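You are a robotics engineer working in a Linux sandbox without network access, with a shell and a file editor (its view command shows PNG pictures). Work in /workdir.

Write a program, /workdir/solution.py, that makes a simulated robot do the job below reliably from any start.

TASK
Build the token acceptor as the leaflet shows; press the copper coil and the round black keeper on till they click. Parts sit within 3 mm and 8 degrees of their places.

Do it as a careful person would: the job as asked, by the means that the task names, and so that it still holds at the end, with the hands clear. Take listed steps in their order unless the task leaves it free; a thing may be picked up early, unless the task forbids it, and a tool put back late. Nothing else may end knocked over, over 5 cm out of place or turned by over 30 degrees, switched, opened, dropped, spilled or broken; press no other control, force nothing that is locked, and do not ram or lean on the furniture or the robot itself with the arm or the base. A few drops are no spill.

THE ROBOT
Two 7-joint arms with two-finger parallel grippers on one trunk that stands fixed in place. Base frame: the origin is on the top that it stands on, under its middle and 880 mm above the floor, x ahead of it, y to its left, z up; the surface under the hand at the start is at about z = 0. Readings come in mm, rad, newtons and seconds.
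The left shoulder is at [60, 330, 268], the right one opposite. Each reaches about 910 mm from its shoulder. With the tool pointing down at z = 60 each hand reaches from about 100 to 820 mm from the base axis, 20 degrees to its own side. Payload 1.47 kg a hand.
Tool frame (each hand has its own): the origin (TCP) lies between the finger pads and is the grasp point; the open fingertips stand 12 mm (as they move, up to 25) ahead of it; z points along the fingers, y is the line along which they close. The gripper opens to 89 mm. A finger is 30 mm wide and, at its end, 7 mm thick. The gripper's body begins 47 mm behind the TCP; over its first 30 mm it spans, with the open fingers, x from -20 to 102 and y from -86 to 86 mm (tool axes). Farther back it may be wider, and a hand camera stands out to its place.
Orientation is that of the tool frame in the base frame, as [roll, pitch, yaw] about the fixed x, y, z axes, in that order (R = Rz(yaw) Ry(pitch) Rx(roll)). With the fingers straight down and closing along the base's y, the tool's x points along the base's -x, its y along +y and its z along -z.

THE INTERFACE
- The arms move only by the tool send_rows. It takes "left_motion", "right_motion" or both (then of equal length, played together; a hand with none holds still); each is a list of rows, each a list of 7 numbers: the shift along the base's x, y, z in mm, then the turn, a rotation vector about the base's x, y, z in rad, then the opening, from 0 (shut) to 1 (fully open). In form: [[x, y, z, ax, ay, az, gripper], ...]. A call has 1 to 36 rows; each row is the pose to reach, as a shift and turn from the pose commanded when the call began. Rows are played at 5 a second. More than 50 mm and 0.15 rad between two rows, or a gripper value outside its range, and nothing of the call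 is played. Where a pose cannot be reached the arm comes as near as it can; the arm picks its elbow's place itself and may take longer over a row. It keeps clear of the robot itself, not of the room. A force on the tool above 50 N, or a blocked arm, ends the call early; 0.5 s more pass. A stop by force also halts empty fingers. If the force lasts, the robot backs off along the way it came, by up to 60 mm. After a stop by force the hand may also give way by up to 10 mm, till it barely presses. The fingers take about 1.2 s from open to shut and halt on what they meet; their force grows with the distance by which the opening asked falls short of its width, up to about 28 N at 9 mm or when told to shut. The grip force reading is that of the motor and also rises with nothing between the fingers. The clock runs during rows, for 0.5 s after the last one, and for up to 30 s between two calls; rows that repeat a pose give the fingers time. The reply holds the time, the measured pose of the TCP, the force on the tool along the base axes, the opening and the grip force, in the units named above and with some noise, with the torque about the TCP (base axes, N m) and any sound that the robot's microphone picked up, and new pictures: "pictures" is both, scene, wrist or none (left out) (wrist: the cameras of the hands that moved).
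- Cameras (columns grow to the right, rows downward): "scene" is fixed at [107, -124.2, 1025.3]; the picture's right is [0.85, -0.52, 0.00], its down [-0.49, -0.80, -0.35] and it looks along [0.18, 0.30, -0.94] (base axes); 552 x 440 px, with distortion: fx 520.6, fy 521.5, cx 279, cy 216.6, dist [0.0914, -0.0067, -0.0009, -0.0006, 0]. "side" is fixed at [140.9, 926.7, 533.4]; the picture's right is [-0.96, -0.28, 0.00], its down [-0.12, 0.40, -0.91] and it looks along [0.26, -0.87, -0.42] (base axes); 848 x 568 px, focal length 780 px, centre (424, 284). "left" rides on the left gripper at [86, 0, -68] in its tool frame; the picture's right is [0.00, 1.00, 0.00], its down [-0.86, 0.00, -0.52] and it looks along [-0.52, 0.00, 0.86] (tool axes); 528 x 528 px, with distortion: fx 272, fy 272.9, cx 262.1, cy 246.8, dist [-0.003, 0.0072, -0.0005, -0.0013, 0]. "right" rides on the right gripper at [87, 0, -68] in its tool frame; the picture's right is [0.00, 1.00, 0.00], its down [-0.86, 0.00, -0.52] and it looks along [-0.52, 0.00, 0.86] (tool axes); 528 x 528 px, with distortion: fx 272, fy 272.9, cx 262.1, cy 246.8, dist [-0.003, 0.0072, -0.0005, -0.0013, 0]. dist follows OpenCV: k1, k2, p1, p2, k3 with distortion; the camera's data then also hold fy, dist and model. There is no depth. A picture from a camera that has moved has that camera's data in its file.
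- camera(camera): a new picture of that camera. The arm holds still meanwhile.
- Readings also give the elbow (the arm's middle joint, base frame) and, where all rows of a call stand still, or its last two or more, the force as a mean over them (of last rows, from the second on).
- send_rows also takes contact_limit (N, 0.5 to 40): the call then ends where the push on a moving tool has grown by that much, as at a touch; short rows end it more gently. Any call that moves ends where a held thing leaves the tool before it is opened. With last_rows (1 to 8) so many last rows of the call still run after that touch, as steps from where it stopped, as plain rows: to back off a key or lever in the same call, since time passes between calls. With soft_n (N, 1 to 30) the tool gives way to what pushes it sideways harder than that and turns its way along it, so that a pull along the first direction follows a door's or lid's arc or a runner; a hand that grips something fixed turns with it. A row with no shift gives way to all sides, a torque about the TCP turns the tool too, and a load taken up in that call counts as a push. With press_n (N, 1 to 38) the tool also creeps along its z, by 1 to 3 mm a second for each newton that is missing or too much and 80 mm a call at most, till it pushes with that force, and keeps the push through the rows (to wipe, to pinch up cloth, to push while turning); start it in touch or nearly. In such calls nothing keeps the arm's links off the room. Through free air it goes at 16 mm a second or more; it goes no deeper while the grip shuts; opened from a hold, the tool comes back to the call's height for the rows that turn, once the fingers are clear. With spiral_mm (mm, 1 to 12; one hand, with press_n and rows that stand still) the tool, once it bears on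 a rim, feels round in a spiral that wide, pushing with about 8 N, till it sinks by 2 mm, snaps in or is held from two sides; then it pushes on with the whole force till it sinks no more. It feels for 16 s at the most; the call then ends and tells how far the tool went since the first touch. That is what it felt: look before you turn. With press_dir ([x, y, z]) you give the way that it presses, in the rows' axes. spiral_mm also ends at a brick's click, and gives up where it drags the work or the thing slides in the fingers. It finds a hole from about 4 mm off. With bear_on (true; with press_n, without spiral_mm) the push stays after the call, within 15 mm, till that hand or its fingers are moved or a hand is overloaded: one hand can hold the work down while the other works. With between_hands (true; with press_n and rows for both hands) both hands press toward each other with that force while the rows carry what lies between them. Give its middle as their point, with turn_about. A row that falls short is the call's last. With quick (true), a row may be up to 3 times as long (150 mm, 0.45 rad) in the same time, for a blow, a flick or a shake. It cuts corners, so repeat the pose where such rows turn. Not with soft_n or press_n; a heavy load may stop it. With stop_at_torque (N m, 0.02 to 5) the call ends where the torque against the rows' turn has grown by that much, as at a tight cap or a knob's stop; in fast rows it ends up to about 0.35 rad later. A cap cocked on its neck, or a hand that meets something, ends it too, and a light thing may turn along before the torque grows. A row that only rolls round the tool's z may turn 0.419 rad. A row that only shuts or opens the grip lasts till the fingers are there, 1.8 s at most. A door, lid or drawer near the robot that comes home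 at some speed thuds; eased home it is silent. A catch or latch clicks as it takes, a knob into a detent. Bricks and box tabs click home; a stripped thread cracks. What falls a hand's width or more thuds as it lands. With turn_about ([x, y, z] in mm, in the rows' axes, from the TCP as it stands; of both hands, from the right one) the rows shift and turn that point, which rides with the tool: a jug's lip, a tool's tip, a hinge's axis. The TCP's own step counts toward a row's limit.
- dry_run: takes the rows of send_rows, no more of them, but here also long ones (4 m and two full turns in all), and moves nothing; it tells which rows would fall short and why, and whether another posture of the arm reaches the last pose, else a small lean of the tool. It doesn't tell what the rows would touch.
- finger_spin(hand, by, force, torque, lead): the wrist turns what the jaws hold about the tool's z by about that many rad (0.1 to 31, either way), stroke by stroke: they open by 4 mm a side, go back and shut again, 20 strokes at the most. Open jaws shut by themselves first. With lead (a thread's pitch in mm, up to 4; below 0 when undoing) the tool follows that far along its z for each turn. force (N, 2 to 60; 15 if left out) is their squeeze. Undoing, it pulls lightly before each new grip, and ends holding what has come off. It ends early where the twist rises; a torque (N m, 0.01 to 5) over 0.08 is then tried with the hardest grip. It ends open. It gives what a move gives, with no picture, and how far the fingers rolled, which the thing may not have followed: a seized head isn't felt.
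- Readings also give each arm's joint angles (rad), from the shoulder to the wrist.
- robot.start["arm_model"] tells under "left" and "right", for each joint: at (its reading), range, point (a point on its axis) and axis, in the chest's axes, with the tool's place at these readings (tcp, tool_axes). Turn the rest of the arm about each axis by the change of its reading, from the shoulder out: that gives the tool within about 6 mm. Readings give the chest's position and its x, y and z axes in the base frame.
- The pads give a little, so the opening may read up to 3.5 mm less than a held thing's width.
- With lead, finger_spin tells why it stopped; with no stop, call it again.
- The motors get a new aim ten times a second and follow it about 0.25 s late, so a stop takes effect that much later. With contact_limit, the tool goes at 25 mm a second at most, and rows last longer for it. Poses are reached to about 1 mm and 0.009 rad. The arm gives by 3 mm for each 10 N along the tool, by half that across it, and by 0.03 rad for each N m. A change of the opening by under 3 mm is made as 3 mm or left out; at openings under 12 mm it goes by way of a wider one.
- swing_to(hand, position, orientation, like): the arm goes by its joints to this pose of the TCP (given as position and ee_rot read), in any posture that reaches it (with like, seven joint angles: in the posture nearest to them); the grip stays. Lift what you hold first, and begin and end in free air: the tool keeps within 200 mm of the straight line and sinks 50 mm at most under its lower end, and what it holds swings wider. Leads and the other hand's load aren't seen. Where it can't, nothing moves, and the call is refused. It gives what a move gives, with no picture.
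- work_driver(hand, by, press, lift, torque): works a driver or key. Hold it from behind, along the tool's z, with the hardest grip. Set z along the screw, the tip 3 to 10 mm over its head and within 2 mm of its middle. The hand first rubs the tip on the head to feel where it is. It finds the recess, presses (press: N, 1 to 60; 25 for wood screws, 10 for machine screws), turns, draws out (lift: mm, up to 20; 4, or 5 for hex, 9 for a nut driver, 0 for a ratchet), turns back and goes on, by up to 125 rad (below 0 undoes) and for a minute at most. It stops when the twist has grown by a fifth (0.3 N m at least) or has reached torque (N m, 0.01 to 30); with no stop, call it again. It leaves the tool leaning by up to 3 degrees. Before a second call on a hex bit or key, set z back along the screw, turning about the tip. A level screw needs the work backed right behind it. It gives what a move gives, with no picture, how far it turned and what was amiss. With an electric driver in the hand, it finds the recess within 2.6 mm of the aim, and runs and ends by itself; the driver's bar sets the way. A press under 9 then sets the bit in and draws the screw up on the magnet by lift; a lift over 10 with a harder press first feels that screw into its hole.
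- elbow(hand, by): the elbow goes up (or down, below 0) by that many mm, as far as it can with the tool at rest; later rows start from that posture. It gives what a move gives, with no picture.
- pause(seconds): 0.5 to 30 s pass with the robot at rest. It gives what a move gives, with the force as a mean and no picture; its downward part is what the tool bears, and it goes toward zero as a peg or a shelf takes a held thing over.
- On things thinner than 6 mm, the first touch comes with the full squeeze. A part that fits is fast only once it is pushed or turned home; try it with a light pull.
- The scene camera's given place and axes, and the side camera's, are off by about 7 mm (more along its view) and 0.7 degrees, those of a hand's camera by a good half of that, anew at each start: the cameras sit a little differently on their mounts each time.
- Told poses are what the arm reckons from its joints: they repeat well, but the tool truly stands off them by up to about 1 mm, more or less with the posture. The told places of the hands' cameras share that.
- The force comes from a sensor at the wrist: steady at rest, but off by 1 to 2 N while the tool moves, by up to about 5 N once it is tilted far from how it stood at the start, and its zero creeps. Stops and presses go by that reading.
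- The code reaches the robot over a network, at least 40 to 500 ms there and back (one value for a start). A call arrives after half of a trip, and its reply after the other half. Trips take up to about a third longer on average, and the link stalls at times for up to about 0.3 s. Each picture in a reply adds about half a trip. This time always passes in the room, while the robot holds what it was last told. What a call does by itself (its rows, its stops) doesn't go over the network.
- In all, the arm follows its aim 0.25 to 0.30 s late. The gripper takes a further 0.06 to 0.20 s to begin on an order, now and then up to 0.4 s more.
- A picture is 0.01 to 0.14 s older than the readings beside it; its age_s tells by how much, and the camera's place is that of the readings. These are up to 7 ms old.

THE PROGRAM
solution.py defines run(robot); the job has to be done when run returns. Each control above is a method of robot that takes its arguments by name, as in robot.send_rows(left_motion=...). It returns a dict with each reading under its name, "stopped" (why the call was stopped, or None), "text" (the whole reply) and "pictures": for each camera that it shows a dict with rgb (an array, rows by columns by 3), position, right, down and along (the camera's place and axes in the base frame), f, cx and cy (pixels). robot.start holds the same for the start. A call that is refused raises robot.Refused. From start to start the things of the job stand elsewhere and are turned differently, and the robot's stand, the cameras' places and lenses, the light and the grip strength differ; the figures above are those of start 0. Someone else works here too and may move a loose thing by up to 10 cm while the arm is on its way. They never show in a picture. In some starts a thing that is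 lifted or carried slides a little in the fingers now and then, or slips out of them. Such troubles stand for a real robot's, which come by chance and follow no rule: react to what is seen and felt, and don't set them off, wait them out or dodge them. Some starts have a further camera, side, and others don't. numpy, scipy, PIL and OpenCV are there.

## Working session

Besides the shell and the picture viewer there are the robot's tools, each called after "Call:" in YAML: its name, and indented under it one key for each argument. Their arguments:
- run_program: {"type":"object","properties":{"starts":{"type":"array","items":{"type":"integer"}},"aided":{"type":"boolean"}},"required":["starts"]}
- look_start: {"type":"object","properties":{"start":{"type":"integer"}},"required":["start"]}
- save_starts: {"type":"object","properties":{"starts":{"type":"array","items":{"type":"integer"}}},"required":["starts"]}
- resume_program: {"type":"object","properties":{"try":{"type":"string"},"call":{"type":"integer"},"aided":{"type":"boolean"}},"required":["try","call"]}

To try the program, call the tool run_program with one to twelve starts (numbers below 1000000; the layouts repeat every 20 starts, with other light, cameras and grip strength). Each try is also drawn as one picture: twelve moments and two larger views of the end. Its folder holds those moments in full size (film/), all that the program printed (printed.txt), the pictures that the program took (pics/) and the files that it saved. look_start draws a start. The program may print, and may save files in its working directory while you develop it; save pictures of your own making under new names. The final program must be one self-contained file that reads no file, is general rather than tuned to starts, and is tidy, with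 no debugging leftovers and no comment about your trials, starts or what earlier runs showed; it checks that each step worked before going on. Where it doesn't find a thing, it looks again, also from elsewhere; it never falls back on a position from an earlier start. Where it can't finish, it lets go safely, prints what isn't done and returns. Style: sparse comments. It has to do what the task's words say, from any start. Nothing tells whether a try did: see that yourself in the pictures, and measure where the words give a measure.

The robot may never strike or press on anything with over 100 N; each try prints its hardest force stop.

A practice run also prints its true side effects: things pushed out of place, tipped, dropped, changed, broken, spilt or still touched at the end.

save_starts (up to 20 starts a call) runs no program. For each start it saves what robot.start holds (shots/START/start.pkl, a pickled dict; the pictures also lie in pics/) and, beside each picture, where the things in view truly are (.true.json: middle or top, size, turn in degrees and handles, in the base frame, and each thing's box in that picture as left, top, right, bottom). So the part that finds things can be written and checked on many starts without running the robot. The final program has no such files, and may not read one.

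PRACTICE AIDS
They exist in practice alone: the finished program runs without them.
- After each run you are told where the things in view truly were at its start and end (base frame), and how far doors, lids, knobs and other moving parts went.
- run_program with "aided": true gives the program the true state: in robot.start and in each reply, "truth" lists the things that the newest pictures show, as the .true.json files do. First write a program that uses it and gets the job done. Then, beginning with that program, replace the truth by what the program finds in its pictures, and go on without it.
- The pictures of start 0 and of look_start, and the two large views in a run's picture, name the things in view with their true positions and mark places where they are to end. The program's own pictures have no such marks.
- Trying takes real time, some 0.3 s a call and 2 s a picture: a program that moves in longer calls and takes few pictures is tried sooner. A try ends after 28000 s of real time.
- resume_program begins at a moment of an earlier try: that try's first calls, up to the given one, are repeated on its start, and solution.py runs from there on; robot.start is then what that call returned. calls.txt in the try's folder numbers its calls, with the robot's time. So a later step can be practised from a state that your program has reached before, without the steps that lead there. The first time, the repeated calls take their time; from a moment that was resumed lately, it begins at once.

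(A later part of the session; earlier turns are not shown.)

```bash
cd /workdir && cat src/c_view.py
```

```text
from b_models import *


# ---------------------------------------------------------------- pictures

def ramp(value, low, high):
    """-1 at low and beyond, 1 at high and beyond."""
    return np.clip(2 * (value - low) / (high - low) - 1, -1, 1)


def sample(image, uv, how=cv2.INTER_LINEAR):
    uv = uv.astype(np.float32)
    return cv2.remap(image, uv[..., 0], uv[..., 1], how)


def camera_pose(picture):
    u, _, v = np.linalg.svd(np.array([picture[axis] for axis in ("right", "down", "along")], float).T)
    return pose(u @ v, picture["position"])


BOARD_TINT = np.array([-0.19, -0.13])
TABLE_TINT = np.array([-0.01, -0.02])
WARM = {"copper", "yellow", "red"}


class View:
    """A picture, where it was taken from, and the things (shape, pose) that may stand in the way, the hand first."""

    def __init__(self, picture, mount=np.eye(4), blockers=()):
        self.told = camera_pose(picture)
        self.T = self.told @ mount
        self.blockers = list(blockers)
        self.focal = np.array([picture["f"], picture.get("fy", picture["f"])], float)
        self.centre = np.array([picture["cx"], picture["cy"]], float)
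        self.dist = np.array(picture.get("dist", np.zeros(5)), float)
        self.rgb = picture["rgb"].astype(np.float32)
        self.size = np.array(self.rgb.shape[1::-1])
        self.image = cv2.GaussianBlur(self.rgb, (0, 0), 0.6)
        logs = np.log(cv2.GaussianBlur(self.rgb, (0, 0), 0.8) + 8)
        self.tint = logs[..., ::2] - logs[..., 1:2]
        self.light = logs.mean(2)
        self.maps = {}

    @property
    def eye(self):
        return self.T[:3, 3]

    def pixels(self, local):
        xy = local[..., :2] / np.maximum(local[..., 2:], 5)
        near = np.clip(xy, -1.2, 1.2)
        x, y = near[..., 0], near[..., 1]
        r2 = x * x + y * y
        k1, k2, p1, p2, k3 = self.dist
        bend = np.stack([2 * p1 * x * y + p2 * (r2 + 2 * x * x), p1 * (r2 + 2 * y * y) + 2 * p2 * x * y], -1)
        return (xy + near * (r2 * (k1 + r2 * (k2 + r2 * k3)))[..., None] + bend) * self.focal + self.centre

    def project(self, points):
        return self.pixels(carry(inv(self.T), points))

    def rays(self, uv):
        local = np.concatenate([(uv - self.centre) / self.focal, np.ones(uv.shape[:-1] + (1,))], -1)
        for _ in range(2):
            local[..., :2] += (uv - self.pixels(local * 10)) / self.focal
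        return local @ self.T[:3, :3].T

    def on_level(self, uv, height):
        way = self.rays(uv)
        return self.eye + way * ((height - self.eye[2]) / np.minimum(way[..., 2:], -1e-3))

    def scale(self, point):
        """Pixels for a millimetre at a point."""
        return self.focal[0] / max((point - self.eye) @ self.T[:3, 2], 5)

    def shows(self, points, margin=4):
        uv = self.project(points)
        return ((uv > margin) & (uv < self.size - 1 - margin)).all(-1)

    def blocked(self, points, own=None):
        hidden = np.zeros(len(points), bool)
        for shape, T in self.blockers:
            if shape is not own:
                hidden |= shape.hides(carry(inv(T), points), carry(inv(T), self.eye), 0.4)
        return hidden

    def cover(self, shape, T, solids=None, grow=0, corner=(0, 0), size=None):
        """The pixels that a shape covers."""
        mask = np.zeros(tuple((self.size if size is None else size)[::-1]), np.uint8)
        local = inv(self.T) @ T
        for index in range(len(shape.hulls)) if solids is None else solids:
            points = carry(local, shape.hulls[index])
            if points[:, 2].max() > 20:
                hull = cv2.convexHull(np.round((self.pixels(points) - corner) * 16).astype(np.int32))
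                cv2.fillConvexPoly(mask, hull, 1, shift=4)
        return (cv2.dilate(mask, np.ones((2 * grow + 1,) * 2, np.uint8)) if grow else mask) > 0

    def segment(self, bench):
        """Score each pixel from -1 to 1 for each of the parts' colours; 0 where nothing can be told."""
        grid = np.stack(np.meshgrid(*(np.arange(n, dtype=float) for n in self.size // 2)), -1) * 2 + 0.5
        spots = [cv2.resize(carry(inv(bench.board), self.on_level(grid, z)).astype(np.float32), tuple(self.size))
                 for z in (0, BOARD_TOP)]
        beyond = [(np.abs(spot[..., :2] - BOARD.centre[0, :2]) - BOARD.half[0, :2]).max(2) for spot in spots]
        board, table = beyond[1] < -1.5, np.minimum(*beyond) > 1.5
        covers = {shape: self.cover(shape, T, grow=2) for shape, T in self.blockers if shape is not CHASSIS}
        hand, covered = covers[self.blockers[0][0]], np.any(list(covers.values()), 0)
        chassis = self.cover(CHASSIS, bench.chassis, grow=3)
        fittings = self.cover(CHASSIS, bench.chassis, range(FIRST_PIN, len(CHASSIS.hulls)), grow=2)
        deck = cv2.erode(self.cover(DECK, bench.chassis).astype(np.uint8), np.ones((5, 5), np.uint8)) > 0
        deck &= ~fittings & ~self.cover(CHASSIS, bench.chassis, WALLS, grow=3)
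        bare = in_field(spots[0], bench.board) & ~covered & ~chassis
        self.clear = bare | chassis & ~hand
        casts = np.r_[self.tint[board & bare][::7] - BOARD_TINT, self.tint[table & bare][::21] - TABLE_TINT]
        a, b = np.moveaxis(self.tint - (np.median(casts, 0) if len(casts) > 50 else 0), 2, 0)
        window = cv2.getStructuringElement(cv2.MORPH_RECT, (41, 41))
        around = cv2.resize(cv2.morphologyEx(cv2.GaussianBlur(self.light, (0, 0), 1.5)[::2, ::2], cv2.MORPH_CLOSE, window),
                            tuple(self.size))
        grey = np.minimum(ramp(a + 0.7 * b, -0.24, -0.06), ramp(np.hypot(a, b), 0.32, 0.16))
        dark = ramp(around - self.light + 0.55 * (board & ~chassis), 0.3, 0.7)
        maps = {"black": np.minimum(grey, dark),
                "copper": np.minimum.reduce([ramp(a, 0.02, 0.16), ramp(-b - 0.25 * a, -0.04, 0.08), ramp(a + 0.4 * b, -0.08, 0.04)]),
                "yellow": np.minimum.reduce([ramp(-b, 0.16, 0.3), ramp(a, -0.12, 0.04), ramp(-b - 1.2 * a, -0.05, 0.08)]),
                "red": np.minimum(ramp(a, 0.12, 0.36), ramp(0.4 * a + b, -0.08, 0.04)),
                "blue": np.minimum(ramp(b, 0.06, 0.24), ramp(b - a, 0.2, 0.4)),
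                "teal": np.minimum.reduce([ramp(b - a, 0.16, 0.38), ramp(a, -0.15, -0.35), ramp(0.4 * a + b, 0.05, -0.05)])}
        for colour, score in maps.items():
            kin = WARM if colour in WARM else {colour}
            doubt = np.any([hand] + [cover for shape, cover in covers.items() if kin & set(shape.colour)], 0)
            if colour == "yellow":
                doubt |= fittings
            if colour in ("black", "copper"):
                doubt |= np.where(chassis, ~deck, (beyond[0] < 1.5) & (beyond[1] > -1.5))
            self.maps[colour] = np.where(np.where(score > 0, doubt, covered), 0, score).astype(np.float32)
        self.maps["coil"] = np.maximum(self.maps["black"], self.maps["copper"])
        return self


def in_field(points, frame):
    """Whether points in the board's frame lie on the free part of the table, where loose parts are looked for."""
    x, y = points[..., 0], points[..., 1]
    base = carry(frame, points)
    feet = np.minimum(np.hypot(base[..., 0] - 60, np.abs(base[..., 1]) - 330), np.hypot(base[..., 0], base[..., 1]))
    return (x > -200) & (x < 232) & (np.abs(y) < 350) & (feet > 72)


# ---------------------------------------------------------------- fitting shapes to pictures

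class Trace:
    """The edges of a shape as a view should show them; local is the shape's pose from the camera."""

    def __init__(self, view, shape, local):
        self.view, self.shape, self.local = view, shape, local
        self.eye = inv(local)[:3, 3]
        points, tangents, face_a, face_b, owners = shape.outline(self.eye)
        seen = carry(local, points)
        uv = view.pixels(seen)
        keep = (seen[:, 2] > 20) & ((uv > 4) & (uv < view.size - 5)).all(1)
        keep[keep] = ~shape.hides(points[keep], self.eye)
        keep[keep] = ~view.blocked(carry(view.T, seen[keep]), shape)
        step = view.pixels(carry(local, points + 0.1 * tangents)) - uv
        keep &= np.linalg.norm(step, axis=1) > 0.03
        self.points, self.owners, self.uv, self.along = points[keep], owners[keep], uv[keep], unit(step[keep])
        self.outward = unit(face_a + face_b)[keep]
        across = self.along[:, ::-1] * [1, -1]
        outer = view.pixels(carry(local, self.points + 0.1 * self.outward)) - self.uv
        self.across = across * np.where((across * outer).sum(1) < 0, -1, 1)[:, None]
        sight = self.eye - self.points
        self.turning = (face_a[keep] * sight).sum(1) * (face_b[keep] * sight).sum(1) < 0

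    def _profiles(self, image, steps, how=cv2.INTER_LINEAR):
        line = self.uv[:, None] + self.across[:, None] * steps[:, None]
        return sum(sample(image, line + side * self.along[:, None], how) for side in (-0.7, 0, 0.7)) / 3

    def to_edges(self, reach):
        """For each sample, how far across it the picture has an edge, and the weight of that."""
        steps = np.arange(-reach - 1, reach + 1.01, 0.5)
        profiles = self._profiles(self.view.image, steps, cv2.INTER_CUBIC)
        slope = np.linalg.norm(profiles[:, 2:] - profiles[:, :-2], axis=2)
        peaks = (slope[:, 1:-1] >= slope[:, 2:]) & (slope[:, 1:-1] > slope[:, :-2])
        merit = peaks * np.sqrt(slope[:, 1:-1]) * np.exp(-0.5 * (steps[2:-2] / (0.6 * reach)) ** 2)
        best, rows = merit.argmax(1) + 1, np.arange(len(merit))
        before, peak, after = (slope[rows, best + k] for k in (-1, 0, 1))
        shift = steps[best + 1] + 0.25 * (before - after) / np.minimum(before - 2 * peak + after, -1e-6)
        between = self.uv[None] - self.uv[:, None]
        beside, ahead = (np.abs((between * way[:, None]).sum(2)) for way in (self.across, self.along))
        crowded = ((beside > 0.6) & (beside < 2.8) & (ahead < 0.7 * beside + 1) & (beside > 0.8 * ahead)
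                   & (np.abs(self.along @ self.along.T) > 0.8)).any(1)
        self.trust = np.where(crowded, 0.15, 1.0)
        return np.clip(shift, -reach, reach), np.clip((peak - 3) / 10, 0, 1) * (merit.max(1) > 0) * self.trust

    def to_contour(self, reach, colour):
        """The same for the border of a coloured patch, along the shape's silhouette."""
        patch = np.r_[self.shape.painted(colour), False]
        past = self.view.rays(self.uv + 1.5 * self.across) @ (self.view.T @ self.local)[:3, :3]
        outer = self.turning & patch[self.owners] & ~patch[self.shape.first_hit(self.eye, past)[0]]
        steps = np.arange(-reach - 2, reach + 2.01, 0.5)
        gain = np.cumsum(self._profiles(self.view.maps[colour], steps), 1) / 2
        inner = np.arange(4, len(steps) - 4)
        contrast = np.minimum(gain[:, inner] - gain[:, inner - 4], gain[:, inner] - gain[:, inner + 4]) / 2
        best = (contrast - 0.4 * np.abs(steps[inner]) / reach).argmax(1)
        return steps[inner][best] + 0.25, np.clip(1.6 * contrast[np.arange(len(best)), best], 0, 1) * outer

    def support(self, slack, inner):
        """How much edge the picture bears out, and how much is sought; inner weighs the edges off the silhouette."""
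        if len(self.uv) < 5:
            return 0.0, 0.0
        shift, weight = self.to_edges(2)
        share = np.where(self.turning, 1, inner)
        return share @ (np.sqrt(weight * self.trust) * np.exp(-0.5 * (shift / slack) ** 2)), share @ self.trust


def adjust(terms, spread, stages, start=None):
    """Find the numbers that bring edges onto pictures.

    terms: (view, shape, function from the numbers to the shape's pose from the camera); spread: how far each
    number is expected from 0; stages: (reach in pixels, colour whose patch is fitted or None for plain edges).
    """
    spread = np.asarray(spread, float)
    x = np.zeros(len(spread)) if start is None else start
    for reach, colour in stages:
        misses, weights, slopes = [], [], []
        for view, shape, local in terms:
            trace = Trace(view, shape, local(x))
            if len(trace.uv) < 5:
                continue
            shift, weight = trace.to_contour(reach, colour) if colour else trace.to_edges(reach)
            moved = np.array([carry(local(x + step), trace.points) for step in 1e-4 * np.eye(len(x))])
            slopes.append(((view.pixels(moved) - trace.uv) * trace.across).sum(2).T / 1e-4)
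            misses.append(shift)
            weights.append(weight)
        if not misses:
            break
        miss, weight, slope = np.concatenate(misses), np.concatenate(weights), np.concatenate(slopes)
        noise = 0.6 + 0.25 * reach
        step = np.zeros(len(x))
        for tolerance in np.geomspace(reach, max(0.35, reach / 5), 6):
            trust = weight / (1 + ((miss - slope @ step) / tolerance) ** 2) / noise ** 2
            step = np.linalg.solve(slope.T @ (slope * trust[:, None]) + np.diag(spread ** -2),
                                   slope.T @ (trust * miss) - x / spread ** 2)
        x = x + step
    return x


def edge_stages(*reaches):
    return [(reach, None) for reach in reaches]


def edge_support(views, shape, T, slack=0.7, inner=1.0):
    found, sought = np.sum([Trace(view, shape, inv(view.T) @ T).support(slack, inner) for view in views], 0)
    return found / max(sought, 10)


def slid(frame, x):
    return nudged(frame, np.array([x[0], x[1], 0, 0, 0, x[2]]))


def find_board(views):
    """The chassis' frame, roughly: where a green oblong with a gap for the chassis fits the pictures best."""
    cell = 4.0
    x, y = np.meshgrid(np.arange(-40, 720, cell), np.arange(-640, 640, cell), indexing="ij")
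    points = np.stack([x, y, np.full_like(x, BOARD_TOP)], -1)
    votes, count = 0, 0
    for view in views:
        green = ramp(-view.tint.sum(2), 0.08, 0.3) * (np.abs(view.tint).max(2) < 0.45)
        for shape, T in view.blockers:
            green[view.cover(shape, T, grow=2)] = 0
        seen = view.shows(points)
        votes, count = votes + sample(green, view.project(points)) * seen, count + seen
    top = (votes / np.maximum(count, 1)).astype(np.float32)
    u, v = np.meshgrid(np.arange(-60, 76) * cell, np.arange(-70, 71) * cell, indexing="ij")
    best = -np.inf, None
    for yaw in np.arange(-30, 31, 2):
        local = np.stack([u, v, np.zeros_like(u)], -1) @ turn(Z, yaw)
        beyond = (np.abs(local - BOARD.centre[0]) - BOARD.half[0])[..., :2].max(2)
        gap = (np.abs(local[..., 0]) < 55) & (np.abs(local[..., 1]) < 78)
        pattern = np.where(beyond < 0, np.where(gap, -1, 1), np.where(beyond < 20, -1, 0)).astype(np.float32)
        _, score, _, (j, i) = cv2.minMaxLoc(cv2.matchTemplate(top, pattern, cv2.TM_CCORR))
        if score > best[0]:
            best = score, seat(x[i + 60, 0], y[0, j + 70], 0, yaw)
    return best[1]


def calibrate(views, frame):
    """How the camera truly sits on its hand, and the chassis' frame, from views with the wrist turned."""
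    def term(index):
        wander = slice(9 + 3 * index, 12 + 3 * index)
        return lambda x: inv(shifted(views[index].told, x[wander]) @ nudged(np.eye(4), x[3:9])) @ slid(frame, x)

    spread = [20, 20, 0.1] + [4, 4, 6] + [0.012] * 3 + [0.2] * 3 * len(views)
    x = None
    for shapes, reaches in (((CHASSIS, BOARD), (14, 14, 10, 8, 6)), ((CHASSIS,), (4, 3, 2, 2))):
        terms = [(view, shape, term(index)) for index, view in enumerate(views) for shape in shapes]
        x = adjust(terms, spread, edge_stages(*reaches), x)
    return nudged(np.eye(4), x[3:9]), slid(frame, x)


def sighted(view, frame):
    """The chassis' frame as this view shows it; the arm stands off its reckoning differently in each posture."""
    back = inv(view.T)
    x = adjust([(view, CHASSIS, lambda x: back @ slid(frame, x))], (5, 5, 0.05), edge_stages(12, 9, 6, 4))
    found = []
    for start, doubt in ((frame, 0), (slid(frame, x), 0.03)):
        T = nudged(start, adjust([(view, CHASSIS, lambda x: back @ nudged(start, x))],
                                 (1, 1, 0.3, 0.002, 0.002, 0.006), edge_stages(4, 3, 2, 2)))
        found.append((edge_support([view], CHASSIS, T) - doubt, T))
    return max(found, key=lambda pair: pair[0])
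```

```bash
cd /workdir && cat src/d_find.py src/z_dev.py
```

```text
from c_view import *
from z_dev import note  # DEV


# ---------------------------------------------------------------- finding the parts

def levels(part):
    """The heights that a part may lie at: on the acceptor, on the board or on the table."""
    return PLATE_TOP if part in ON_TOP else DECK_TOP, BOARD_TOP, 0.0


def ground(part, points, bench):
    within = [(np.abs(carry(inv(T), points) - shape.centre[0]) < shape.half[0])[..., :2].all(-1)
              for shape, T in ((DECK, bench.chassis), (BOARD, bench.board))]
    return np.select(within, levels(part)[:2], 0.0)


def patches(part, views, bench):
    """Places where the views show a patch of about the part's colour and size, at the height where they agree best."""
    groups, rise = [], 11 if part is PLATE else 7
    for view in views:
        mask = cv2.morphologyEx(((view.maps[part.colour] > 0.45) & view.clear).astype(np.uint8), cv2.MORPH_OPEN,
                                np.ones((5, 5), np.uint8))
        _, _, boxes, middles = cv2.connectedComponentsWithStats(mask)
        for area, uv in zip(boxes[1:, cv2.CC_STAT_AREA], middles[1:]):
            level = next(z for z in levels(part) if ground(part, view.on_level(uv, z + rise), bench) >= z)
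            points = np.array([view.on_level(uv, level + rise + perch * (level > BOARD_TOP)) for perch in (0, 12, 24)])
            if 0.35 < area / view.scale(points[0]) ** 2 / part.area < 6:
                group = next((g for g in groups if np.linalg.norm((g[0] - points)[:, :2], axis=1).min() < 14), None)
                groups.append([points]) if group is None else group.append(points)
    return [np.median(group, 0)[np.argmin(np.std(group, 0).sum(1) + [0, 1, 2])] for group in sorted(groups, key=len, reverse=True)]


def resting_turns(part, point, bench, anyhow):
    """The ways that a part may lie at a point, each with the number of the face that it lies on; anyhow, it leans any way."""
    local = carry(inv(bench.board), point)
    to_rim = np.abs(np.abs(local - BOARD.centre[0]) - BOARD.half[0])[:2]
    leans = [np.eye(3)]
    if anyhow:
        leans = [turn(axis, degrees) for count, degrees in ((5, 19), (8, 38)) for axis in circle(count)]
    elif to_rim.min() < part.shape.radius + 3 and part is not PLATE:
        k = to_rim.argmin()
        outward = bench.board[:3, k] * np.sign(local[k] - BOARD.centre[0, k])
        leans.append(turn(np.cross(Z, outward), 24))
    turns, known = [], np.zeros((0, 3 if part.is_round else 9))
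    for lean, (face, up), yaw in itertools.product(leans, enumerate([Z] if part is PLATE else [Z, -Z, Y, -Y, X, -X]),
                                                   range(0, 360, 15)):
        R = lean @ turn(Z, yaw) @ aligning(up, Z)
        twins = np.array([(R @ twin[:3, :3])[:, 2 if part.is_round else slice(None)].ravel() for twin in part.alike])
        if not (np.abs(known - twins[0]).max(1) < 0.02).any():
            turns.append((face, R))
            known = np.r_[known, twins]
    return turns


def guesses(part, views, point, bench, anyhow):
    """Poses near point whose silhouettes match the part's patch best."""
    turns = resting_turns(part, point, bench, anyhow)
    hulls = [part.shape.hulls[k] - part.middle for k in part.patch]
    extent = max(np.linalg.norm(hull, axis=1).max() for hull in hulls)
    rotations = np.array([R for _, R in turns])
    scores, normal, target = np.zeros(len(turns)), np.zeros((len(turns), 3, 3)), np.zeros((len(turns), 3))
    for view in views:
        zoom = min(1.0, max(1.0, 14 / extent) / view.scale(point))
        half = int(1.25 * extent * view.scale(point) * zoom) + 4
        slack = int((7 + 0.25 * extent) * view.scale(point) * zoom) + 1
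        middle = view.project(point)
        steps = np.arange(-half - slack, half + slack + 1) / zoom
        window = sample(view.maps[part.colour], np.stack(np.meshgrid(steps, steps), -1) + middle)
        outlines = [np.round(((view.project(np.einsum("nij,pj->npi", rotations, hull) + point) - middle) * zoom + half) * 16)
                    .astype(np.int32) for hull in hulls]
        found = np.zeros((len(turns), 2))
        for n in range(len(turns)):
            inside = np.zeros((2 * half + 1,) * 2, np.uint8)
            for outline in outlines:
                cv2.fillConvexPoly(inside, cv2.convexHull(outline[n]), 1, shift=4)
            ring = cv2.dilate(inside, np.ones((5, 5), np.uint8)) - inside
            pattern = (inside / max(inside.sum(), 1) - ring / max(ring.sum(), 1)).astype(np.float32)
            _, score, _, found[n] = cv2.minMaxLoc(cv2.matchTemplate(window, pattern, cv2.TM_CCORR))
            scores[n] += score
        way = unit(view.rays(middle + (found - slack) / zoom))
        across = np.eye(3) - way[:, :, None] * way[:, None, :]
        normal += across
        target += across @ view.eye
    normal += 0.01 * np.eye(3)
    centres = np.linalg.solve(normal, (target + 0.01 * point)[..., None])[..., 0]
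    chosen, faces = [], set()
    for n in np.argsort(-scores):
        face, R = turns[n]
        T = pose(R, centres[n] - R @ part.middle)
        new_face = face not in faces and scores[n] > 0.8 * scores.max()
        if (len(chosen) < (8 if anyhow else 4) or new_face) and all(apart(part.nearest(T, P), P)[1] > 20 for P in chosen):
            chosen.append(T)
            faces.add(face)
    return chosen


def refine(part, views, T, spread, axes=np.eye(3), reach=6):
    """Fit the part's pose to the views; spread is how far it may be off, along and about the given axes."""
    centre = part.centre(T)

    def moved(x):
        R = Rotation.from_rotvec(axes @ x[3:]).as_matrix()
        return pose(R @ T[:3, :3], centre + axes @ x[:3] + R @ (T[:3, 3] - centre))

    terms = [(view, part.shape, lambda x, back=inv(view.T): back @ moved(x)) for view in views]
    coarse = [(r, part.colour) for r in (reach, 0.75 * reach, 0.5 * reach) if r >= 3]
    return moved(adjust(terms, spread, coarse + edge_stages(*(6, 5, 4) * (part is PLATE), 3, 2.5, 2, 1.5)))


def colour_marks(part, view, T):
    """How well the part's patch, its trimmings and its holes show: sums and weights for each."""
    shape, marks = part.shape, np.zeros((3, 2))
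    corners = view.project(carry(T, np.vstack([shape.hulls[k] for k, own in enumerate(shape.colour) if own])))
    low, high = corners.min(0) - 6, corners.max(0) + 6
    pitch = max(1.0, np.sqrt(np.prod(high - low) / 3000))
    uv = np.stack(np.meshgrid(*(np.arange(a, b, pitch) for a, b in zip(low, high))), -1)
    eye = carry(inv(T), view.eye)
    solid = shape.first_hit(eye, view.rays(uv).reshape(-1, 3) @ T[:3, :3])[0].reshape(uv.shape[:2])
    inside = np.r_[shape.painted(part.colour), False][solid]
    if inside.sum() < 8:
        return marks
    outside = ndimage.distance_transform_edt(~inside) * pitch
    shown = sample(view.maps[part.colour], uv)
    marks[0] = (shown[inside].mean() - shown[(outside > 1.4) & (outside < 5)].mean()) / 2, 1
    for colour in set(shape.colour) - {None, part.colour, "black"}:
        trim = np.r_[shape.painted(colour), False][solid]
        weight = min(1.0, trim.sum() * pitch ** 2 / 25)
        marks[1] += (weight * sample(view.maps[colour], uv)[trim].mean(), weight) if weight else 0
    for x, y, radius, z, side in shape.holes if part is not PLATE else ():
        middle = np.array([x, y, z])
        weight = np.clip(2.5 * side * unit(eye - middle)[2] - 0.4, 0, 1)
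        if weight and view.shows(carry(T, middle)) and not view.blocked(carry(T, [middle]))[0]:
            core, rim = (sample(view.light, view.project(carry(T, middle + share * radius * circle(12)))[None]).mean()
                         for share in (0.45, 1.45))
            marks[2] += weight * ramp(rim - core, 0.0, 0.35), weight
    return marks


def likeness(part, views, T):
    """About 1 where the views show the part in pose T, and under SURE where they do not."""
    marks = sum(colour_marks(part, view, T) for view in views)
    patch, trim, holes = marks[:, 0] / np.maximum(marks[:, 1], 1)
    return 0.6 * edge_support(views, part.shape, T) + 0.45 * patch + 0.08 * trim + 0.08 * holes


SURE, PLAIN = 0.62, 0.74
LOOSE, FLAT = (6, 6, 4, 0.25, 0.25, 0.25), (6, 6, 0.5, 0.004, 0.004, 0.25)


def float_height(part, T, bench):
    """How far the part's lowest point is over what lies under it; on the chassis it may perch on anything."""
    points = carry(T, part.shape.edges[0])
    under = ground(part, points, bench)
    return min((points[:, 2] - under).min(), 0 if under.max() > BOARD_TOP else np.inf)


def laid_flat(part, T, bench):
    """T tipped onto the nearest face and let down."""
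    up = T[2, :3]
    face = np.round(unit(up * (np.abs(up) == np.abs(up).max())))
    if part.is_round and not face[2]:
        face = unit(up * [1, 1, 0])
    R = aligning(T[:3, :3] @ face, Z) @ T[:3, :3]
    flat = pose(R, part.centre(T) - R @ part.middle)
    bottom = carry(flat, part.shape.edges[0])[:, 2].min()
    return shifted(flat, Z * (ground(part, flat[:3, 3], bench) - bottom))


def locate(part, views, point, bench, last=None):
    """The likeness and pose that fit best near point; where the part was last seen there in a pose, more are tried."""
    views = [view for view in views
             if view.shows(point, 10) and not view.blocked(point + 14 * unit(view.eye - point)[None])[0]]
    views = sorted(views, key=lambda view: -view.scale(point))[:3]

    def fits(guess):
        loose = refine(part, views, guess, LOOSE)
        flat = refine(part, views, laid_flat(part, guess if part is PLATE else loose, bench), FLAT)
        return [(likeness(part, views, T) - doubt - 0.03 * np.clip(abs(float_height(part, T, bench)) - 2, 0, 4), T)
                for T, doubt in ((loose, 0.05), (flat, 0.0))]

    if not views:
        return 0.0, None
    found = [fit for guess in guesses(part, views, point, bench, False) for fit in fits(guess)]
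    if last is not None:
        found += fits(last)
        if max(score for score, _ in found) < PLAIN:
            found += [fit for guess in guesses(part, views, point, bench, True) for fit in fits(guess)]
    score, T = max(found, key=lambda pair: pair[0])
    if score > 0.5 and part in (ROCKER, SWITCH, PLATE, KEEPER):
        for R in HALF_TURNS[2:] if part is PLATE else HALF_TURNS[:1] if part is KEEPER else HALF_TURNS:
            found += fits(T @ pose(R, part.middle - R @ part.middle))
    return max(found, key=lambda pair: pair[0])


def overlap(part, T, other, other_pose):
    return other.shape.distance(carry(inv(other_pose), [part.centre(T)]))[0] < 4


def identify(parts, views, bench, least=0.45):
    """Where the views show these parts; a patch goes to the part that fits it best."""
    fits, plain = [], {}
    for part in sorted(parts, key=lambda part: part.colour == "black"):
        for point in patches(part, views, bench)[:12]:
            if not any(other.shape.distance(carry(inv(T), [point]))[0] < 3 for other, T in plain.items() if other is not PLATE):
                score, T = locate(part, views, point, bench)
                fits.append((score, T, part))
                if score > PLAIN:
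                    plain[part] = T
                    break
    found = {}
    for score, T, part in sorted(fits, key=lambda fit: -fit[0]):
        if score > least and part not in found and not any(overlap(part, T, *other) for other in found.items()):
            found[part] = T
    identify.fits = fits  # DEV
    return found


def pose_in_hand(part, view, at, held):
    """The part's pose in the tool, which is at at; held is how it was taken, but it may have slid and tipped since."""
    def fitted(start, spread):
        T = refine(part, [view], at @ start, spread, at[:3, :3], 0)
        return edge_support([view], part.shape, T, 1.1, 0.5), inv(at) @ T

    found = [fitted(held, (0.15, 0.3, 1.0, 0.003, 0.012, 0.012))]
    note("in hand", found[0][0], offset(found[0][1], held))  # DEV
    pivot = pose(p=part.centre(held) * [0, 1, 1])
    for slide, degrees in itertools.product((-2.5, 0, 2.5, 5, 7.5, 10), (0, -4, 4, -9, 9, -16, 16, -25, 25)):
        start = shifted(pivot @ pose(turn(Y, degrees)) @ inv(pivot) @ held, -slide * at[2, :3])
        score, T = fitted(start, (0.5, 0.3, 1.5, 0.003, 0.04, 0.012))
        found.append((score - 0.065 - 0.004 * apart(T, held)[1], T))
    if max(f[0] for f in found[1:]) > found[0][0]:  # DEV
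        note("slid?", max(f[0] for f in found[1:]), offset(max(found[1:], key=lambda f: f[0])[1], held))  # DEV
    return max(found, key=lambda pair: pair[0])[1]
import pickle, time, os, json
import numpy as np
STATE = dict(calls=0, truth={}, n=0, t=0.0, shots=[])
def fmt(v):
    if isinstance(v, np.ndarray):
        if v.shape == (6,): return np.array2string(v[:3], precision=1, suppress_small=True) + np.array2string(np.degrees(v[3:]), precision=1, suppress_small=True)
        return np.array2string(v, precision=2, suppress_small=True)
    if isinstance(v, (float, np.floating)): return '%.2f' % v
    if isinstance(v, (tuple, list)): return '(' + ' '.join(map(fmt, v)) + ')'
    return str(v).replace('\n', ' | ')
def note(*a):
    with open('log.txt', 'a') as f: f.write('%d %.0fs p%d ' % (STATE['calls'], STATE['t'], STATE['n']) + ' '.join(map(fmt, a)) + '\n')
def keep(job, hand, picture):
    STATE['n'] += 1
    os.makedirs('views', exist_ok=True)
    pickle.dump(dict(pic=picture, side=hand.side, tool=hand.now, gap=hand.gap, mount=hand.mount, board=job.bench.board, chassis=job.bench.chassis, held=getattr(hand,'held',None) if hand.opening==0 else None,
                     seated=[p.name for p in job.seated], loose={p.name: T for p, T in job.loose.items()}, truth=dict(STATE['truth'])),
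                open('views/%03d.pkl' % STATE['n'], 'wb'))
def checkpoint(job):
    d = dict(board=job.bench.board, chassis=job.bench.chassis, loose={p.name: T for p, T in job.loose.items()}, seated=[p.name for p in job.seated],
             clicked=[p.name for p in job.clicked], calls=STATE['calls'],
             hands=[{k: v for k, v in vars(h).items() if k not in ('robot',)} for h in job.hands])
    pickle.dump(d, open('state%d.pkl' % STATE['calls'], 'wb'))
    note('checkpoint')
class Spy:
    def __init__(self, robot):
        self.robot, self.start, self.Refused = robot, robot.start, robot.Refused
        self.take(robot.start)
    def take(self, r):
        STATE['t'] = r.get('t', STATE['t'])
        for t in r.get('truth', []): STATE['truth'][t['name']] = t
    def __getattr__(self, name):
        def call(**k):
            STATE['calls'] += 1
            try: r = getattr(self.robot, name)(**k)
            except self.Refused as e:
                note('REFUSED', name, str(e)[:200]); raise
            self.take(r)
            with open('texts.txt', 'a') as f: f.write('--- %d %s %s\n%s\n' % (STATE['calls'], name, {a: b for a, b in k.items() if 'motion' not in a}, r.get('text')))
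            return r
        return call
def resumed(Job, PARTS, robot, path):
    d = pickle.load(open(path, 'rb')); by = {p.name: p for p in PARTS}
    import e_hand
    job = Job.__new__(Job); job.robot = robot; job.bench = e_hand.Bench(d['board']); job.bench.chassis = d['chassis']
    job.loose = {by[n]: T for n, T in d['loose'].items()}; job.seated = [by[n] for n in d['seated']]; job.clicked = {by[n] for n in d['clicked']}
    job.hands = []; job.last_seen = {}
    for h in d['hands']:
        hand = e_hand.Hand.__new__(e_hand.Hand); vars(hand).update(h); hand.robot = robot; job.hands.append(hand)
    STATE['calls'] = d['calls']
    return job
TWEAK = {}

DROPPED = set()
def sabotage(part, plan, goals):
    """TWEAK['drop'] = {part name or '*': (low, high)}: lets the part fall once, that far along its way."""
    span = TWEAK.get('drop', {}).get(part.name, TWEAK.get('drop', {}).get('*'))
    if span and part.name not in DROPPED and len(goals) > 2 and plan.final:
        DROPPED.add(part.name); hand = plan.hand
        poses = hand.route(goals); k = max(2, int(round(np.random.uniform(*span) * len(poses))))
        hand.move(*poses[1:k:3], poses[k - 1], stride=120) if False else [hand.send(poses[i:min(i + 22, k)]) for i in range(0, k, 22)]
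        note('TROUBLE (dropped on purpose)', part.name, hand.now[:3, 3])
        hand.set_gap(plan.width + 8); hand.set_gap(0)
        import e_hand
        raise e_hand.Trouble('dropped')
```

```bash
cd /workdir && cat src/e_hand.py src/f_plan.py
```

```text
from c_view import *


# ---------------------------------------------------------------- moving the hands

DOWN = np.diag([1.0, -1.0, -1.0])
WIDEST = 88.7
TRAVEL, CARRY = 150.0, 135.0


class Trouble(Exception):
    """A step did not go as meant."""


def tool(position, heading, tilt=0.0):
    """A tool pose with the hand camera toward heading, tilted so that the camera rises."""
    return pose(turn(Z, heading) @ turn(Y, -tilt) @ DOWN, position)


def heading_of(T):
    return np.degrees(np.arctan2(T[1, 1], T[0, 1])) + 90


def backed(T, distance):
    return shifted(T, -distance * T[:3, 2])


def raised(T, height=TRAVEL):
    return shifted(T, Z * max(0.0, height - T[2, 3]))


def across(A, B):
    """Corners of the way on which a part is carried from A to B; the tool turns upright and leans only at the ends."""
    A, B = raised(A, CARRY), raised(B, CARRY)
    upright = [tool(T[:3, 3], heading_of(T)) for T in (A, B) if angle(T[:3, 2], -Z) > 30]
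    return [A, *upright, B]


def wrapped(degrees):
    return (degrees + 180) % 360 - 180


class Hand:
    def __init__(self, robot, side):
        self.robot, self.side = robot, side
        self.sign = 1 if side == "left" else -1
        self.shoulder = np.add(robot.start["chest position"], robot.start["arm_model"][side]["point"][0])
        self.opening, self.mount, self.clicked = 1.0, np.eye(4), False
        self.read(robot.start)
        self.aim = self.now
        self.camera = inv(self.now) @ camera_pose(robot.start["pictures"][side])

    def read(self, reply):
        self.reply, self.parked = reply, False
        self.now = pose(Rotation.from_euler("xyz", reply[self.side + "_ee_rot"]).as_matrix(),
                        reply[self.side + "_position"])
        self.gap = reply[self.side + "_finger_gap"]
        self.clicked |= any(sound in str(reply.get("heard", "")) for sound in ("snap", "click"))

    def bearing(self, point):
        return np.degrees(np.arctan2(point[1] - self.shoulder[1], point[0] - self.shoulder[0]))

    def twist(self, T):
        """The wrist's turn from the camera pointing away from the arm's foot."""
        return wrapped(heading_of(T) - self.bearing(T[:3, 3]))

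    def over(self, point, twist, tilt=0.0):
        return tool(point, self.bearing(point) + twist, tilt)

    def wrist(self, T):
        back = backed(T, 247)[:3, 3]
        inward = self.shoulder - back
        return back + 76 * unit(inward - (inward @ T[:3, 2]) * T[:3, 2])

    def fold(self, T):
        """Distance from shoulder to wrist; under about 135 mm the elbow has to swing aside."""
        return np.linalg.norm(self.wrist(T) - self.shoulder)

    def _leg(self, A, B, twist, stride, swing):
        """Poses from A to B with soft ends; the wrist turns the way that keeps it off its stop."""
        R, start, end = A[:3, :3], A[:3, 3], B[:3, 3]
        spin = self.twist(B) + self.bearing(end) - twist - self.bearing(start)
        rest = Rotation.from_matrix((turn(Z, spin) @ R).T @ B[:3, :3]).as_rotvec()
        steps = max(np.linalg.norm(end - start) / stride, (abs(spin) + np.degrees(np.linalg.norm(rest))) / swing)
        count = int(np.ceil(steps)) + (2 if steps > 0.5 else 1)
        pace = np.minimum(1, np.minimum(np.arange(count) + 1, count - np.arange(count)) / 2)
        least = min(np.linalg.norm((p - self.shoulder)[:2]) for p in (start, end, self.shoulder + 235 * X))
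        poses = []
        for share in np.cumsum(pace) / pace.sum():
            point = start + share * (end - start)
            outward = (point - self.shoulder) * [1, 1, 0]
            point = point + unit(outward) * max(0.0, least - np.linalg.norm(outward))
            poses.append(pose(turn(Z, share * spin) @ R @ Rotation.from_rotvec(share * rest).as_matrix(), point))
        return poses

    def route(self, goals, stride=36.0, swing=7.5):
        joint = self.sign * np.degrees(self.reply[self.side + "_joint angles"][6])
        A, twist, poses = self.aim, joint + wrapped(self.twist(self.aim) - joint), []
        for B in goals:
            poses += self._leg(A, B, twist, stride, swing)
            A, twist = B, self.twist(B)
        return poses

    def _rows(self, poses):
        return {self.side + "_motion": [[*map(float, offset(T, self.aim)), self.opening] for T in poses]}

    def send(self, poses, **options):
        self.read(self.robot.send_rows(**self._rows(poses), **options))
        self.aim = poses[-1]
        distance, degrees = apart(self.now, self.aim)
        if self.reply["stopped"] or distance > 4 or degrees > 2.5:
            self.aim = self.now
            return False
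        return True

    def move(self, *goals, stride=36.0):
        poses = self.route(goals, stride) + [goals[-1]]
        for first in range(0, len(poses), 22):
            if not self.send(poses[first:first + 22]):
                raise Trouble(f"the {self.side} arm did not get there ({self.reply['stopped'] or 'out of reach'})")
        self.aim = nudged(self.aim, 0.15 * offset(self.now, self.aim))

    def settle(self, goal):
        """Go to goal, making up for what the arm falls short of it."""
        self.move(nudged(goal, 0.5 * offset(self.aim, self.now)))
        for _ in range(2):
            miss = offset(goal, self.now)
            if np.linalg.norm(miss[:2]) < 0.45 and np.linalg.norm(miss[3:]) < 0.009:
                break
            self.send([nudged(self.aim, 0.7 * miss)] * 2)

    def feel(self, *goals, force, stride):
        """Go on through goals; True where a touch ends that early."""
        poses = self.route(goals, stride) + [goals[-1]]
        return not all(self.send(poses[first:first + 36], contact_limit=force) for first in range(0, len(poses), 36))

    def push(self, poses, force, **options):
        """Bear down with a force through the poses, a little toward the arm's foot, since the arm gives outward."""
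        inward = unit((self.shoulder - self.aim[:3, 3]) * [1, 1, 0])
        self.send(poses, press_n=force, press_dir=unit(0.18 * inward - Z).tolist(), **options)

    def ease(self, distance):
        """Come up from a push and take up the measured pose again."""
        self.send([shifted(self.aim, share * distance * Z) for share in (0.3, 0.7, 1, 1)])
        self.aim = self.now

    def way_to(self, goal):
        """Corners of a way over everything on the table."""
        if np.linalg.norm((goal - self.aim)[:2, 3]) < 12 and apart(goal, self.aim)[1] < 6:
            return [goal]
        corners = [raised(self.aim)] if self.aim[2, 3] < TRAVEL - 8 else []
        return corners + ([raised(goal)] if goal[2, 3] < TRAVEL - 8 else []) + [goal]

    def travel(self, goal, stride=36.0):
        """Go to goal over everything on the table; the long leg goes by joints, with the elbow kept back."""
        corners = self.way_to(goal)
        top = 1 if len(corners) > 1 and self.aim[2, 3] < TRAVEL - 8 else 0
        if np.linalg.norm((goal - self.aim)[:2, 3]) < 60:
            return self.move(*corners, stride=stride)
        if top:
            self.move(corners[0], stride=stride)
        self.swing(corners[top])
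        if corners[top + 1:]:
            self.move(goal, stride=stride)

    def swing(self, T):
        lean = np.clip((np.linalg.norm((self.wrist(T) - self.shoulder)[:2]) - 365) / 260, -1, 0.6)
        swivel = np.interp(T[0, 3], [260, 440], [0, -0.9])
        like = [-self.sign * np.radians(self.bearing(T[:3, 3])) - swivel * np.cos(lean), lean, swivel,
                min(2.35 - 0.9 * lean, 3.0), 0, 0.9, self.sign * np.radians(self.twist(T))]
        angles = Rotation.from_matrix(T[:3, :3]).as_euler("xyz")
        try:
            self.read(self.robot.swing_to(hand=self.side, position=T[:3, 3].tolist(), orientation=angles.tolist(),
                                          like=[float(q) for q in like]))
        except self.robot.Refused:
            return self.move(T)
        self.aim = self.now if self.reply["stopped"] else T
        if self.reply["stopped"]:
            raise Trouble(f"the {self.side} arm did not get there ({self.reply['stopped']})")

    def can_reach(self, *goals):
        routes = [self.route(goals, stride, stride / 5) for stride in (100, 150, 250, 400)]
        try:
            text = self.robot.dry_run(**self._rows(next((poses for poses in routes if len(poses) <= 36), goals)))["text"]
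        except self.robot.Refused:
            return False
        return "fall short" not in text

    def set_gap(self, gap):
        self.opening = float(np.clip(gap / WIDEST, 0, 1))
        self.read(self.robot.send_rows(**self._rows([self.aim] * 2)))

    def park(self):
        self.travel(self.over(np.r_[self.shoulder[:2] + [220, 150 * self.sign], TRAVEL], 0))
        self.parked = True
from d_find import *
from e_hand import *


# ---------------------------------------------------------------- choosing how to take a part and where to put it

NEVER = 1e3
RELEASE = 3.5


class Relief:
    """A height map of things (shape, pose), a cell to the millimetre, for finding room for the hand."""

    CORNER, CELLS = np.array([-200.0, -800.0]), np.array([1000, 1600])

    def __init__(self, things):
        self.top = np.zeros(self.CELLS, np.float32)
        hulls = [carry(T, hull) for shape, T in things for hull in shape.hulls]
        for hull in sorted(hulls, key=lambda hull: hull[:, 2].max()):
            outline = cv2.convexHull(np.round((hull[:, :2] - self.CORNER)[:, ::-1] * 16).astype(np.int32))
            cv2.fillConvexPoly(self.top, outline, float(hull[:, 2].max()), shift=4)
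        self.levels = [(cv2.dilate(self.top, cv2.getStructuringElement(cv2.MORPH_ELLIPSE, (2 * side + 1,) * 2)) + over, cost)
                       for side, over, cost in ((0, 0.8, NEVER), (1, 1.4, 3.0), (3, 2.0, 1.2), (7, 2.0, 0.4))]
        self.ceiling = cv2.dilate(self.levels[-1][0], np.ones((61, 61), np.uint8)).ravel()

    def cells(self, points):
        index = np.clip(np.round(points[..., :2] - self.CORNER).astype(int), 0, self.CELLS - 1)
        return index[..., 0] * self.CELLS[1] + index[..., 1]

    def crowding(self, R, positions, *gaps):
        """The cost of the hand's nearness to things, for each position of the TCP."""
        points = np.vstack([underside(R, gap) for gap in gaps])
        centre = np.r_[(positions.min(0) + positions.max(0))[:2] / 2, positions[:, 2].min()]
        points = positions[:, None] + points[points[:, 2] + centre[2] < self.ceiling[self.cells(points + centre)]]
        cells = self.cells(points)
        return sum(cost * (points[..., 2] < level.ravel()[cells]).any(1) for level, cost in self.levels)

    def level_spots(self, points, radius):
        """Those of the points with bare level ground all around, put down on it."""
        window = np.ones((2 * int(radius) + 1,) * 2, np.uint8)
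        high, low = (spread(self.top, window).ravel()[self.cells(points)] for spread in (cv2.dilate, cv2.erode))
        return np.c_[points[:, :2], high][(high - low < 0.5) & (high < BOARD_TOP + 0.5)]


def underside(R, gap):
    points, normals = gripper(gap, True).skin
    return points[normals @ R[2] < -0.005] @ R.T


def pad_places(part, R, width):
    """Where the pads may close on the part with the tool turned by R in the part's frame: TCPs and costs."""
    extent = (part.shape.corners - part.middle) @ R
    x = np.arange(np.floor(extent[:, 0].min()), extent[:, 0].max() + 1)
    z = np.arange(np.floor(extent[:, 2].min()), extent[:, 2].max() + 1, 0.5)
    x, z = (grid.ravel() for grid in np.meshgrid(x, z))
    enter, leave = part.shape.spans(part.middle + np.outer(x, R[:, 0]) + np.outer(z, R[:, 2]), R[:, 1])
    met = enter < leave
    solid = met.any(1)
    x, z = x[solid], z[solid]
    near, far = np.where(met, enter, np.inf).min(1)[solid], np.where(met, leave, -np.inf).max(1)[solid]
    reach = min(25.0, np.abs(x).max() + 9)
    steps = np.arange(-24, 25, 4.0 if part.is_round else 1.0 if part is ROCKER else 2.0), np.arange(z.max() + 2.5, z.min() + 4.4, -1.0)
    along, tip = (grid.ravel() for grid in np.meshgrid(*steps))
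    along, tip = along[np.abs(along) <= reach], tip[np.abs(along) <= reach]
    beside, beyond = np.abs(x - along[:, None]), z - tip[:, None]
    swept = (beside < 16.2) & (beyond < 1.8)
    low, high = np.where(swept, near, 1e3).min(1), np.where(swept, far, -1e3).max(1)
    touch = (beside < 14.5) & (beyond < -0.9) & (near < low[:, None] + 0.7) & (far > high[:, None] - 0.7)
    count = np.maximum(touch.sum(1), 1)
    mean_x, mean_z = touch @ x / count, touch @ z / count
    spread_x, spread_z = (np.sqrt(np.maximum(touch @ v ** 2 / count - mean ** 2, 0.01)) for v, mean in ((x, mean_x), (z, mean_z)))
    cost = ((3.2 / np.hypot(spread_x, spread_z)) ** 2 + (2.2 / spread_z) ** 2 + (np.hypot(mean_x, mean_z) / 10) ** 2
            + ((mean_x - along) / 10) ** 2)
    good = (np.abs(high - low - width) < 0.8) & (count > 12) & (cost < 9) & (np.abs(mean_x - along) < 10.5)
    return part.middle + np.c_[along, (low + high) / 2, tip - fingertip(width)][good] @ R.T, cost[good]


def strain(hand, T):
    """The cost of a tool pose to the arm."""
    twist, fold, lean = abs(hand.twist(T)), hand.fold(T), angle(T[:3, 2], -Z)
    if twist > 148 or fold < 98:
        return NEVER
    return (twist / 105) ** 4 + (max(0.0, 140 - fold) / 16) ** 2 + (lean / 25) ** 2


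def off_upright(part, R):
    return min(angle(R @ twin[:3, 2], Z) for twin in part.alike)


class Plan:
    """A way to take a part: the tool's pose at the pick, the part's pose in the tool, the tool's pose at letting go."""

    def __init__(self, cost, hand, pick, held, width, gap, release, final):
        self.cost, self.hand, self.pick, self.held = cost, hand, pick, held
        self.width, self.gap, self.release, self.final = width, gap, release, final

    def resemblance(self, other):
        """From 0 for another hand or another spot to 1 for the same pick."""
        distance, degrees = apart(self.pick, other.pick)
        if self.hand is not other.hand or distance > 45:
            return 0.0
        return 0.15 + 0.25 * (degrees < 15) + 0.6 * (degrees < 15 and distance < 6 and self.final == other.final)


class Planner:
    def __init__(self, part, T, bench, relief, hands):
        if part.is_round and angle(T[:3, 2], Z) % 177 > 3:
            side = unit(np.cross(Z, T[:3, 2]))
            T = pose(np.c_[np.cross(side, T[:3, 2]), side, T[:3, 2]], T[:3, 3])
        self.part, self.T, self.bench, self.relief, self.hands = part, T, bench, relief, hands
        self.picks = list(self._picks())

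    def _picks(self):
        """Tool turns that reach the part, each with its TCPs, their costs and the openings to come with."""
        part, T = self.part, self.T
        for (axis, width), sign in itertools.product(part.grips, (1, -1)):
            closing = sign * T[:3, :3] @ axis
            if abs(closing[2]) > 0.62:
                continue
            down = unit(closing[2] * closing - Z)
            level = np.c_[np.cross(closing, down), closing, down]
            up = -level.T @ max((T[:3, :3] @ twin[:3, 2] for twin in part.alike), key=lambda way: way[2])
            square = np.degrees(np.arctan2(up[0], up[2]))
            tilts = [square] if abs(square) < 42 else []
            for tilt in tilts + [tilt for tilt in (0, -12, -24, 12, 24) if not tilts or abs(tilt - square) > 5]:
                R = level @ turn(Y, tilt)
                if min(strain(hand, pose(R, part.centre(T) - 20 * R[:, 2])) for hand in self.hands) >= NEVER:
                    continue
                places, costs = pad_places(part, T[:3, :3].T @ R, width)
                places, costs = carry(T, places), costs + 5 * (width > 30)
                if not len(places):
                    continue
                gaps = np.minimum(width + np.array([15, 9, 5]), WIDEST)
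                room = np.array([self.relief.crowding(R, places, width, gap) + extra for gap, extra in zip(gaps, (0, 0.7, 2.5))])
                costs = costs + room.min(0) + self.relief.crowding(R, places - 22 * R[:, 2], gaps[0]) * (down @ R[:, 2] < 0.99)
                if costs.min() < NEVER:
                    good = costs < NEVER
                    yield R, places[good], costs[good], width, gaps[room.argmin(0)][good]

    def _seats(self):
        seated = self.bench.seat(self.part)
        yaws = range(0, 360, 30) if self.part.is_round else [0]
        return [seated @ pose(turn(Z, yaw)) @ twin for yaw in yaws for twin in self.part.alike]

    def direct(self):
        """Plans that take the part to its place."""
        plans = []
        for R, places, costs, width, gaps in self.picks:
            for goal in self._seats():
                motion = goal @ inv(self.T)
                turned, ends = motion[:3, :3] @ R, carry(motion, places)
                lean = angle(turned[:, 2], -Z)
                best = costs.argmin()
                efforts = [strain(hand, pose(R, places[best])) + strain(hand, pose(turned, ends[best])) + extra
                           for hand, extra in self.hands.items()] if lean < 27 else [NEVER]
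                if min(efforts) >= NEVER:
                    continue
                blocked = self.relief.crowding(turned, ends, width + RELEASE) >= NEVER
                total = costs + self.relief.crowding(turned, ends, width) + NEVER * blocked + (lean / 8) ** 2
                n = total.argmin()
                pick = pose(R, places[n])
                plans += [Plan(total[n] + effort, hand, pick, inv(pick) @ self.T, width, gaps[n], motion @ pick, True)
                          for hand, effort in zip(self.hands, efforts) if total[n] + effort < NEVER]
        return sorted(plans, key=lambda plan: plan.cost)

    def _outlook(self, hand, R, spot):
        """The cost of the work that is left when the part is let go at spot, turned by R."""
        part, bearing = self.part, hand.bearing(spot)
        off = off_upright(part, R)
        if off < 36:
            seated = self.bench.seat(part)
            wanted = pose(turn(Z, bearing - hand.bearing(seated[:3, 3])) @ seated[:3, :3])
            return (off / 15) ** 2 + (apart(part.nearest(pose(R), wanted), wanted)[1] / 110) ** 2
        if off > 126:
            return 70.0
        ways = [R @ twin[:3, 2] for twin in part.alike if abs((R @ twin[:3, 2])[2]) < 0.6]
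        aside = min((abs(wrapped(np.degrees(np.arctan2(way[1], way[0])) - bearing)) for way in ways), default=180)
        return 35 + ((off - 90) / 15) ** 2 + (aside / 80) ** 2

    def _releases(self, hand, R, held):
        """Tool turns for putting the part down, as (twist, tilt): as it lay, levelled, or tipped over."""
        flat = turn(Z, -heading_of(pose(R))) @ R
        turns = [(twist, flat) for twist in range(-120, 121, 30)] if off_upright(self.part, R @ held) > 8 else []
        if off_upright(self.part, R @ held) < 45:
            up = max((R @ held @ twin[:3, 2] for twin in self.part.alike), key=lambda way: way[2])
            levelled = aligning(up, Z) @ R
            turns = [(twist, turn(Z, -heading_of(pose(levelled))) @ levelled) for twist in range(-120, 121, 30)]
        else:
            turns += [(-hand.sign * twist, tool((0, 0, 0), 0, tilt)[:3, :3]) for twist in (90, 65, 110) for tilt in (44, 52, 59)]
        return turns

    def aside(self):
        """Plans that put the part down on a free spot, turned so that it is easier to take."""
        part, options = self.part, []
        grid = np.stack(np.meshgrid(np.arange(-70, 150, 15), np.arange(-300, 301, 15), [0]), -1).reshape(-1, 3)
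        extent = np.linalg.norm(part.shape.corners - part.middle, axis=1).max()
        spots = np.vstack([np.c_[found, np.full(len(found), cost)] for margin, cost in ((30, 0), (16, 1.5), (3, 5))
                           for found in [self.relief.level_spots(carry(self.bench.board, grid), extent + margin)]])
        for (R, places, costs, width, gaps), (hand, extra) in itertools.product(self.picks, self.hands.items()):
            effort = strain(hand, pose(R, places[costs.argmin()])) + extra
            if effort >= NEVER:
                continue
            held = R.T @ self.T[:3, :3]
            outline = (carry(self.T, part.shape.corners)[None] - places[:, None]) @ R
            for twist, level in self._releases(hand, R, held):
                lowest = (outline @ level[2]).min(1)
                drop = np.maximum(0, lowest - underside(level, width)[:, 2].min() + 2.2)
                total = costs + (drop / 3) ** 2
                n = total.argmin()
                outlook = self._outlook(hand, turn(Z, twist) @ level @ held, hand.shoulder + X)
                options.append((total[n] + effort + outlook + (twist / 130) ** 2 + max(0, angle(level[:, 2], -Z) - 44) / 12,
                                hand, pose(R, places[n]), width, gaps[n], twist, level, drop[n] - lowest[n]))
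        plans = []
        for cost, hand, pick, width, gap, twist, level, height in sorted(options, key=lambda option: option[0])[:20]:
            reach = np.linalg.norm(spots[:, :2] - hand.shoulder[:2], axis=1)
            costs = (spots[:, 3] + ((reach - 340) / 70) ** 2 + np.linalg.norm(spots[:, :2] - pick[:2, 3], axis=1) / 400
                     + np.maximum(0, carry(inv(self.bench.board), spots[:, :3])[:, 0] - 95) / 10)
            held, found = inv(pick) @ self.T, []
            for n in np.argsort(costs)[:60]:
                R = turn(Z, hand.bearing(spots[n]) + twist) @ level
                release = pose(R, spots[n, :3] - R @ part.centre(held) * [1, 1, 0] + height * Z)
                room = self.relief.crowding(R, release[None, :3, 3], width, min(width + 14, WIDEST))[0]
                if room < NEVER and hand.fold(release) > 150 and hand.wrist(release)[0] < 420:
                    found.append(Plan(cost + costs[n] + room, hand, pick, held, width, gap, release, False))
            plans += sorted(found, key=lambda plan: plan.cost)[:2]
        return sorted(plans, key=lambda plan: plan.cost)
```

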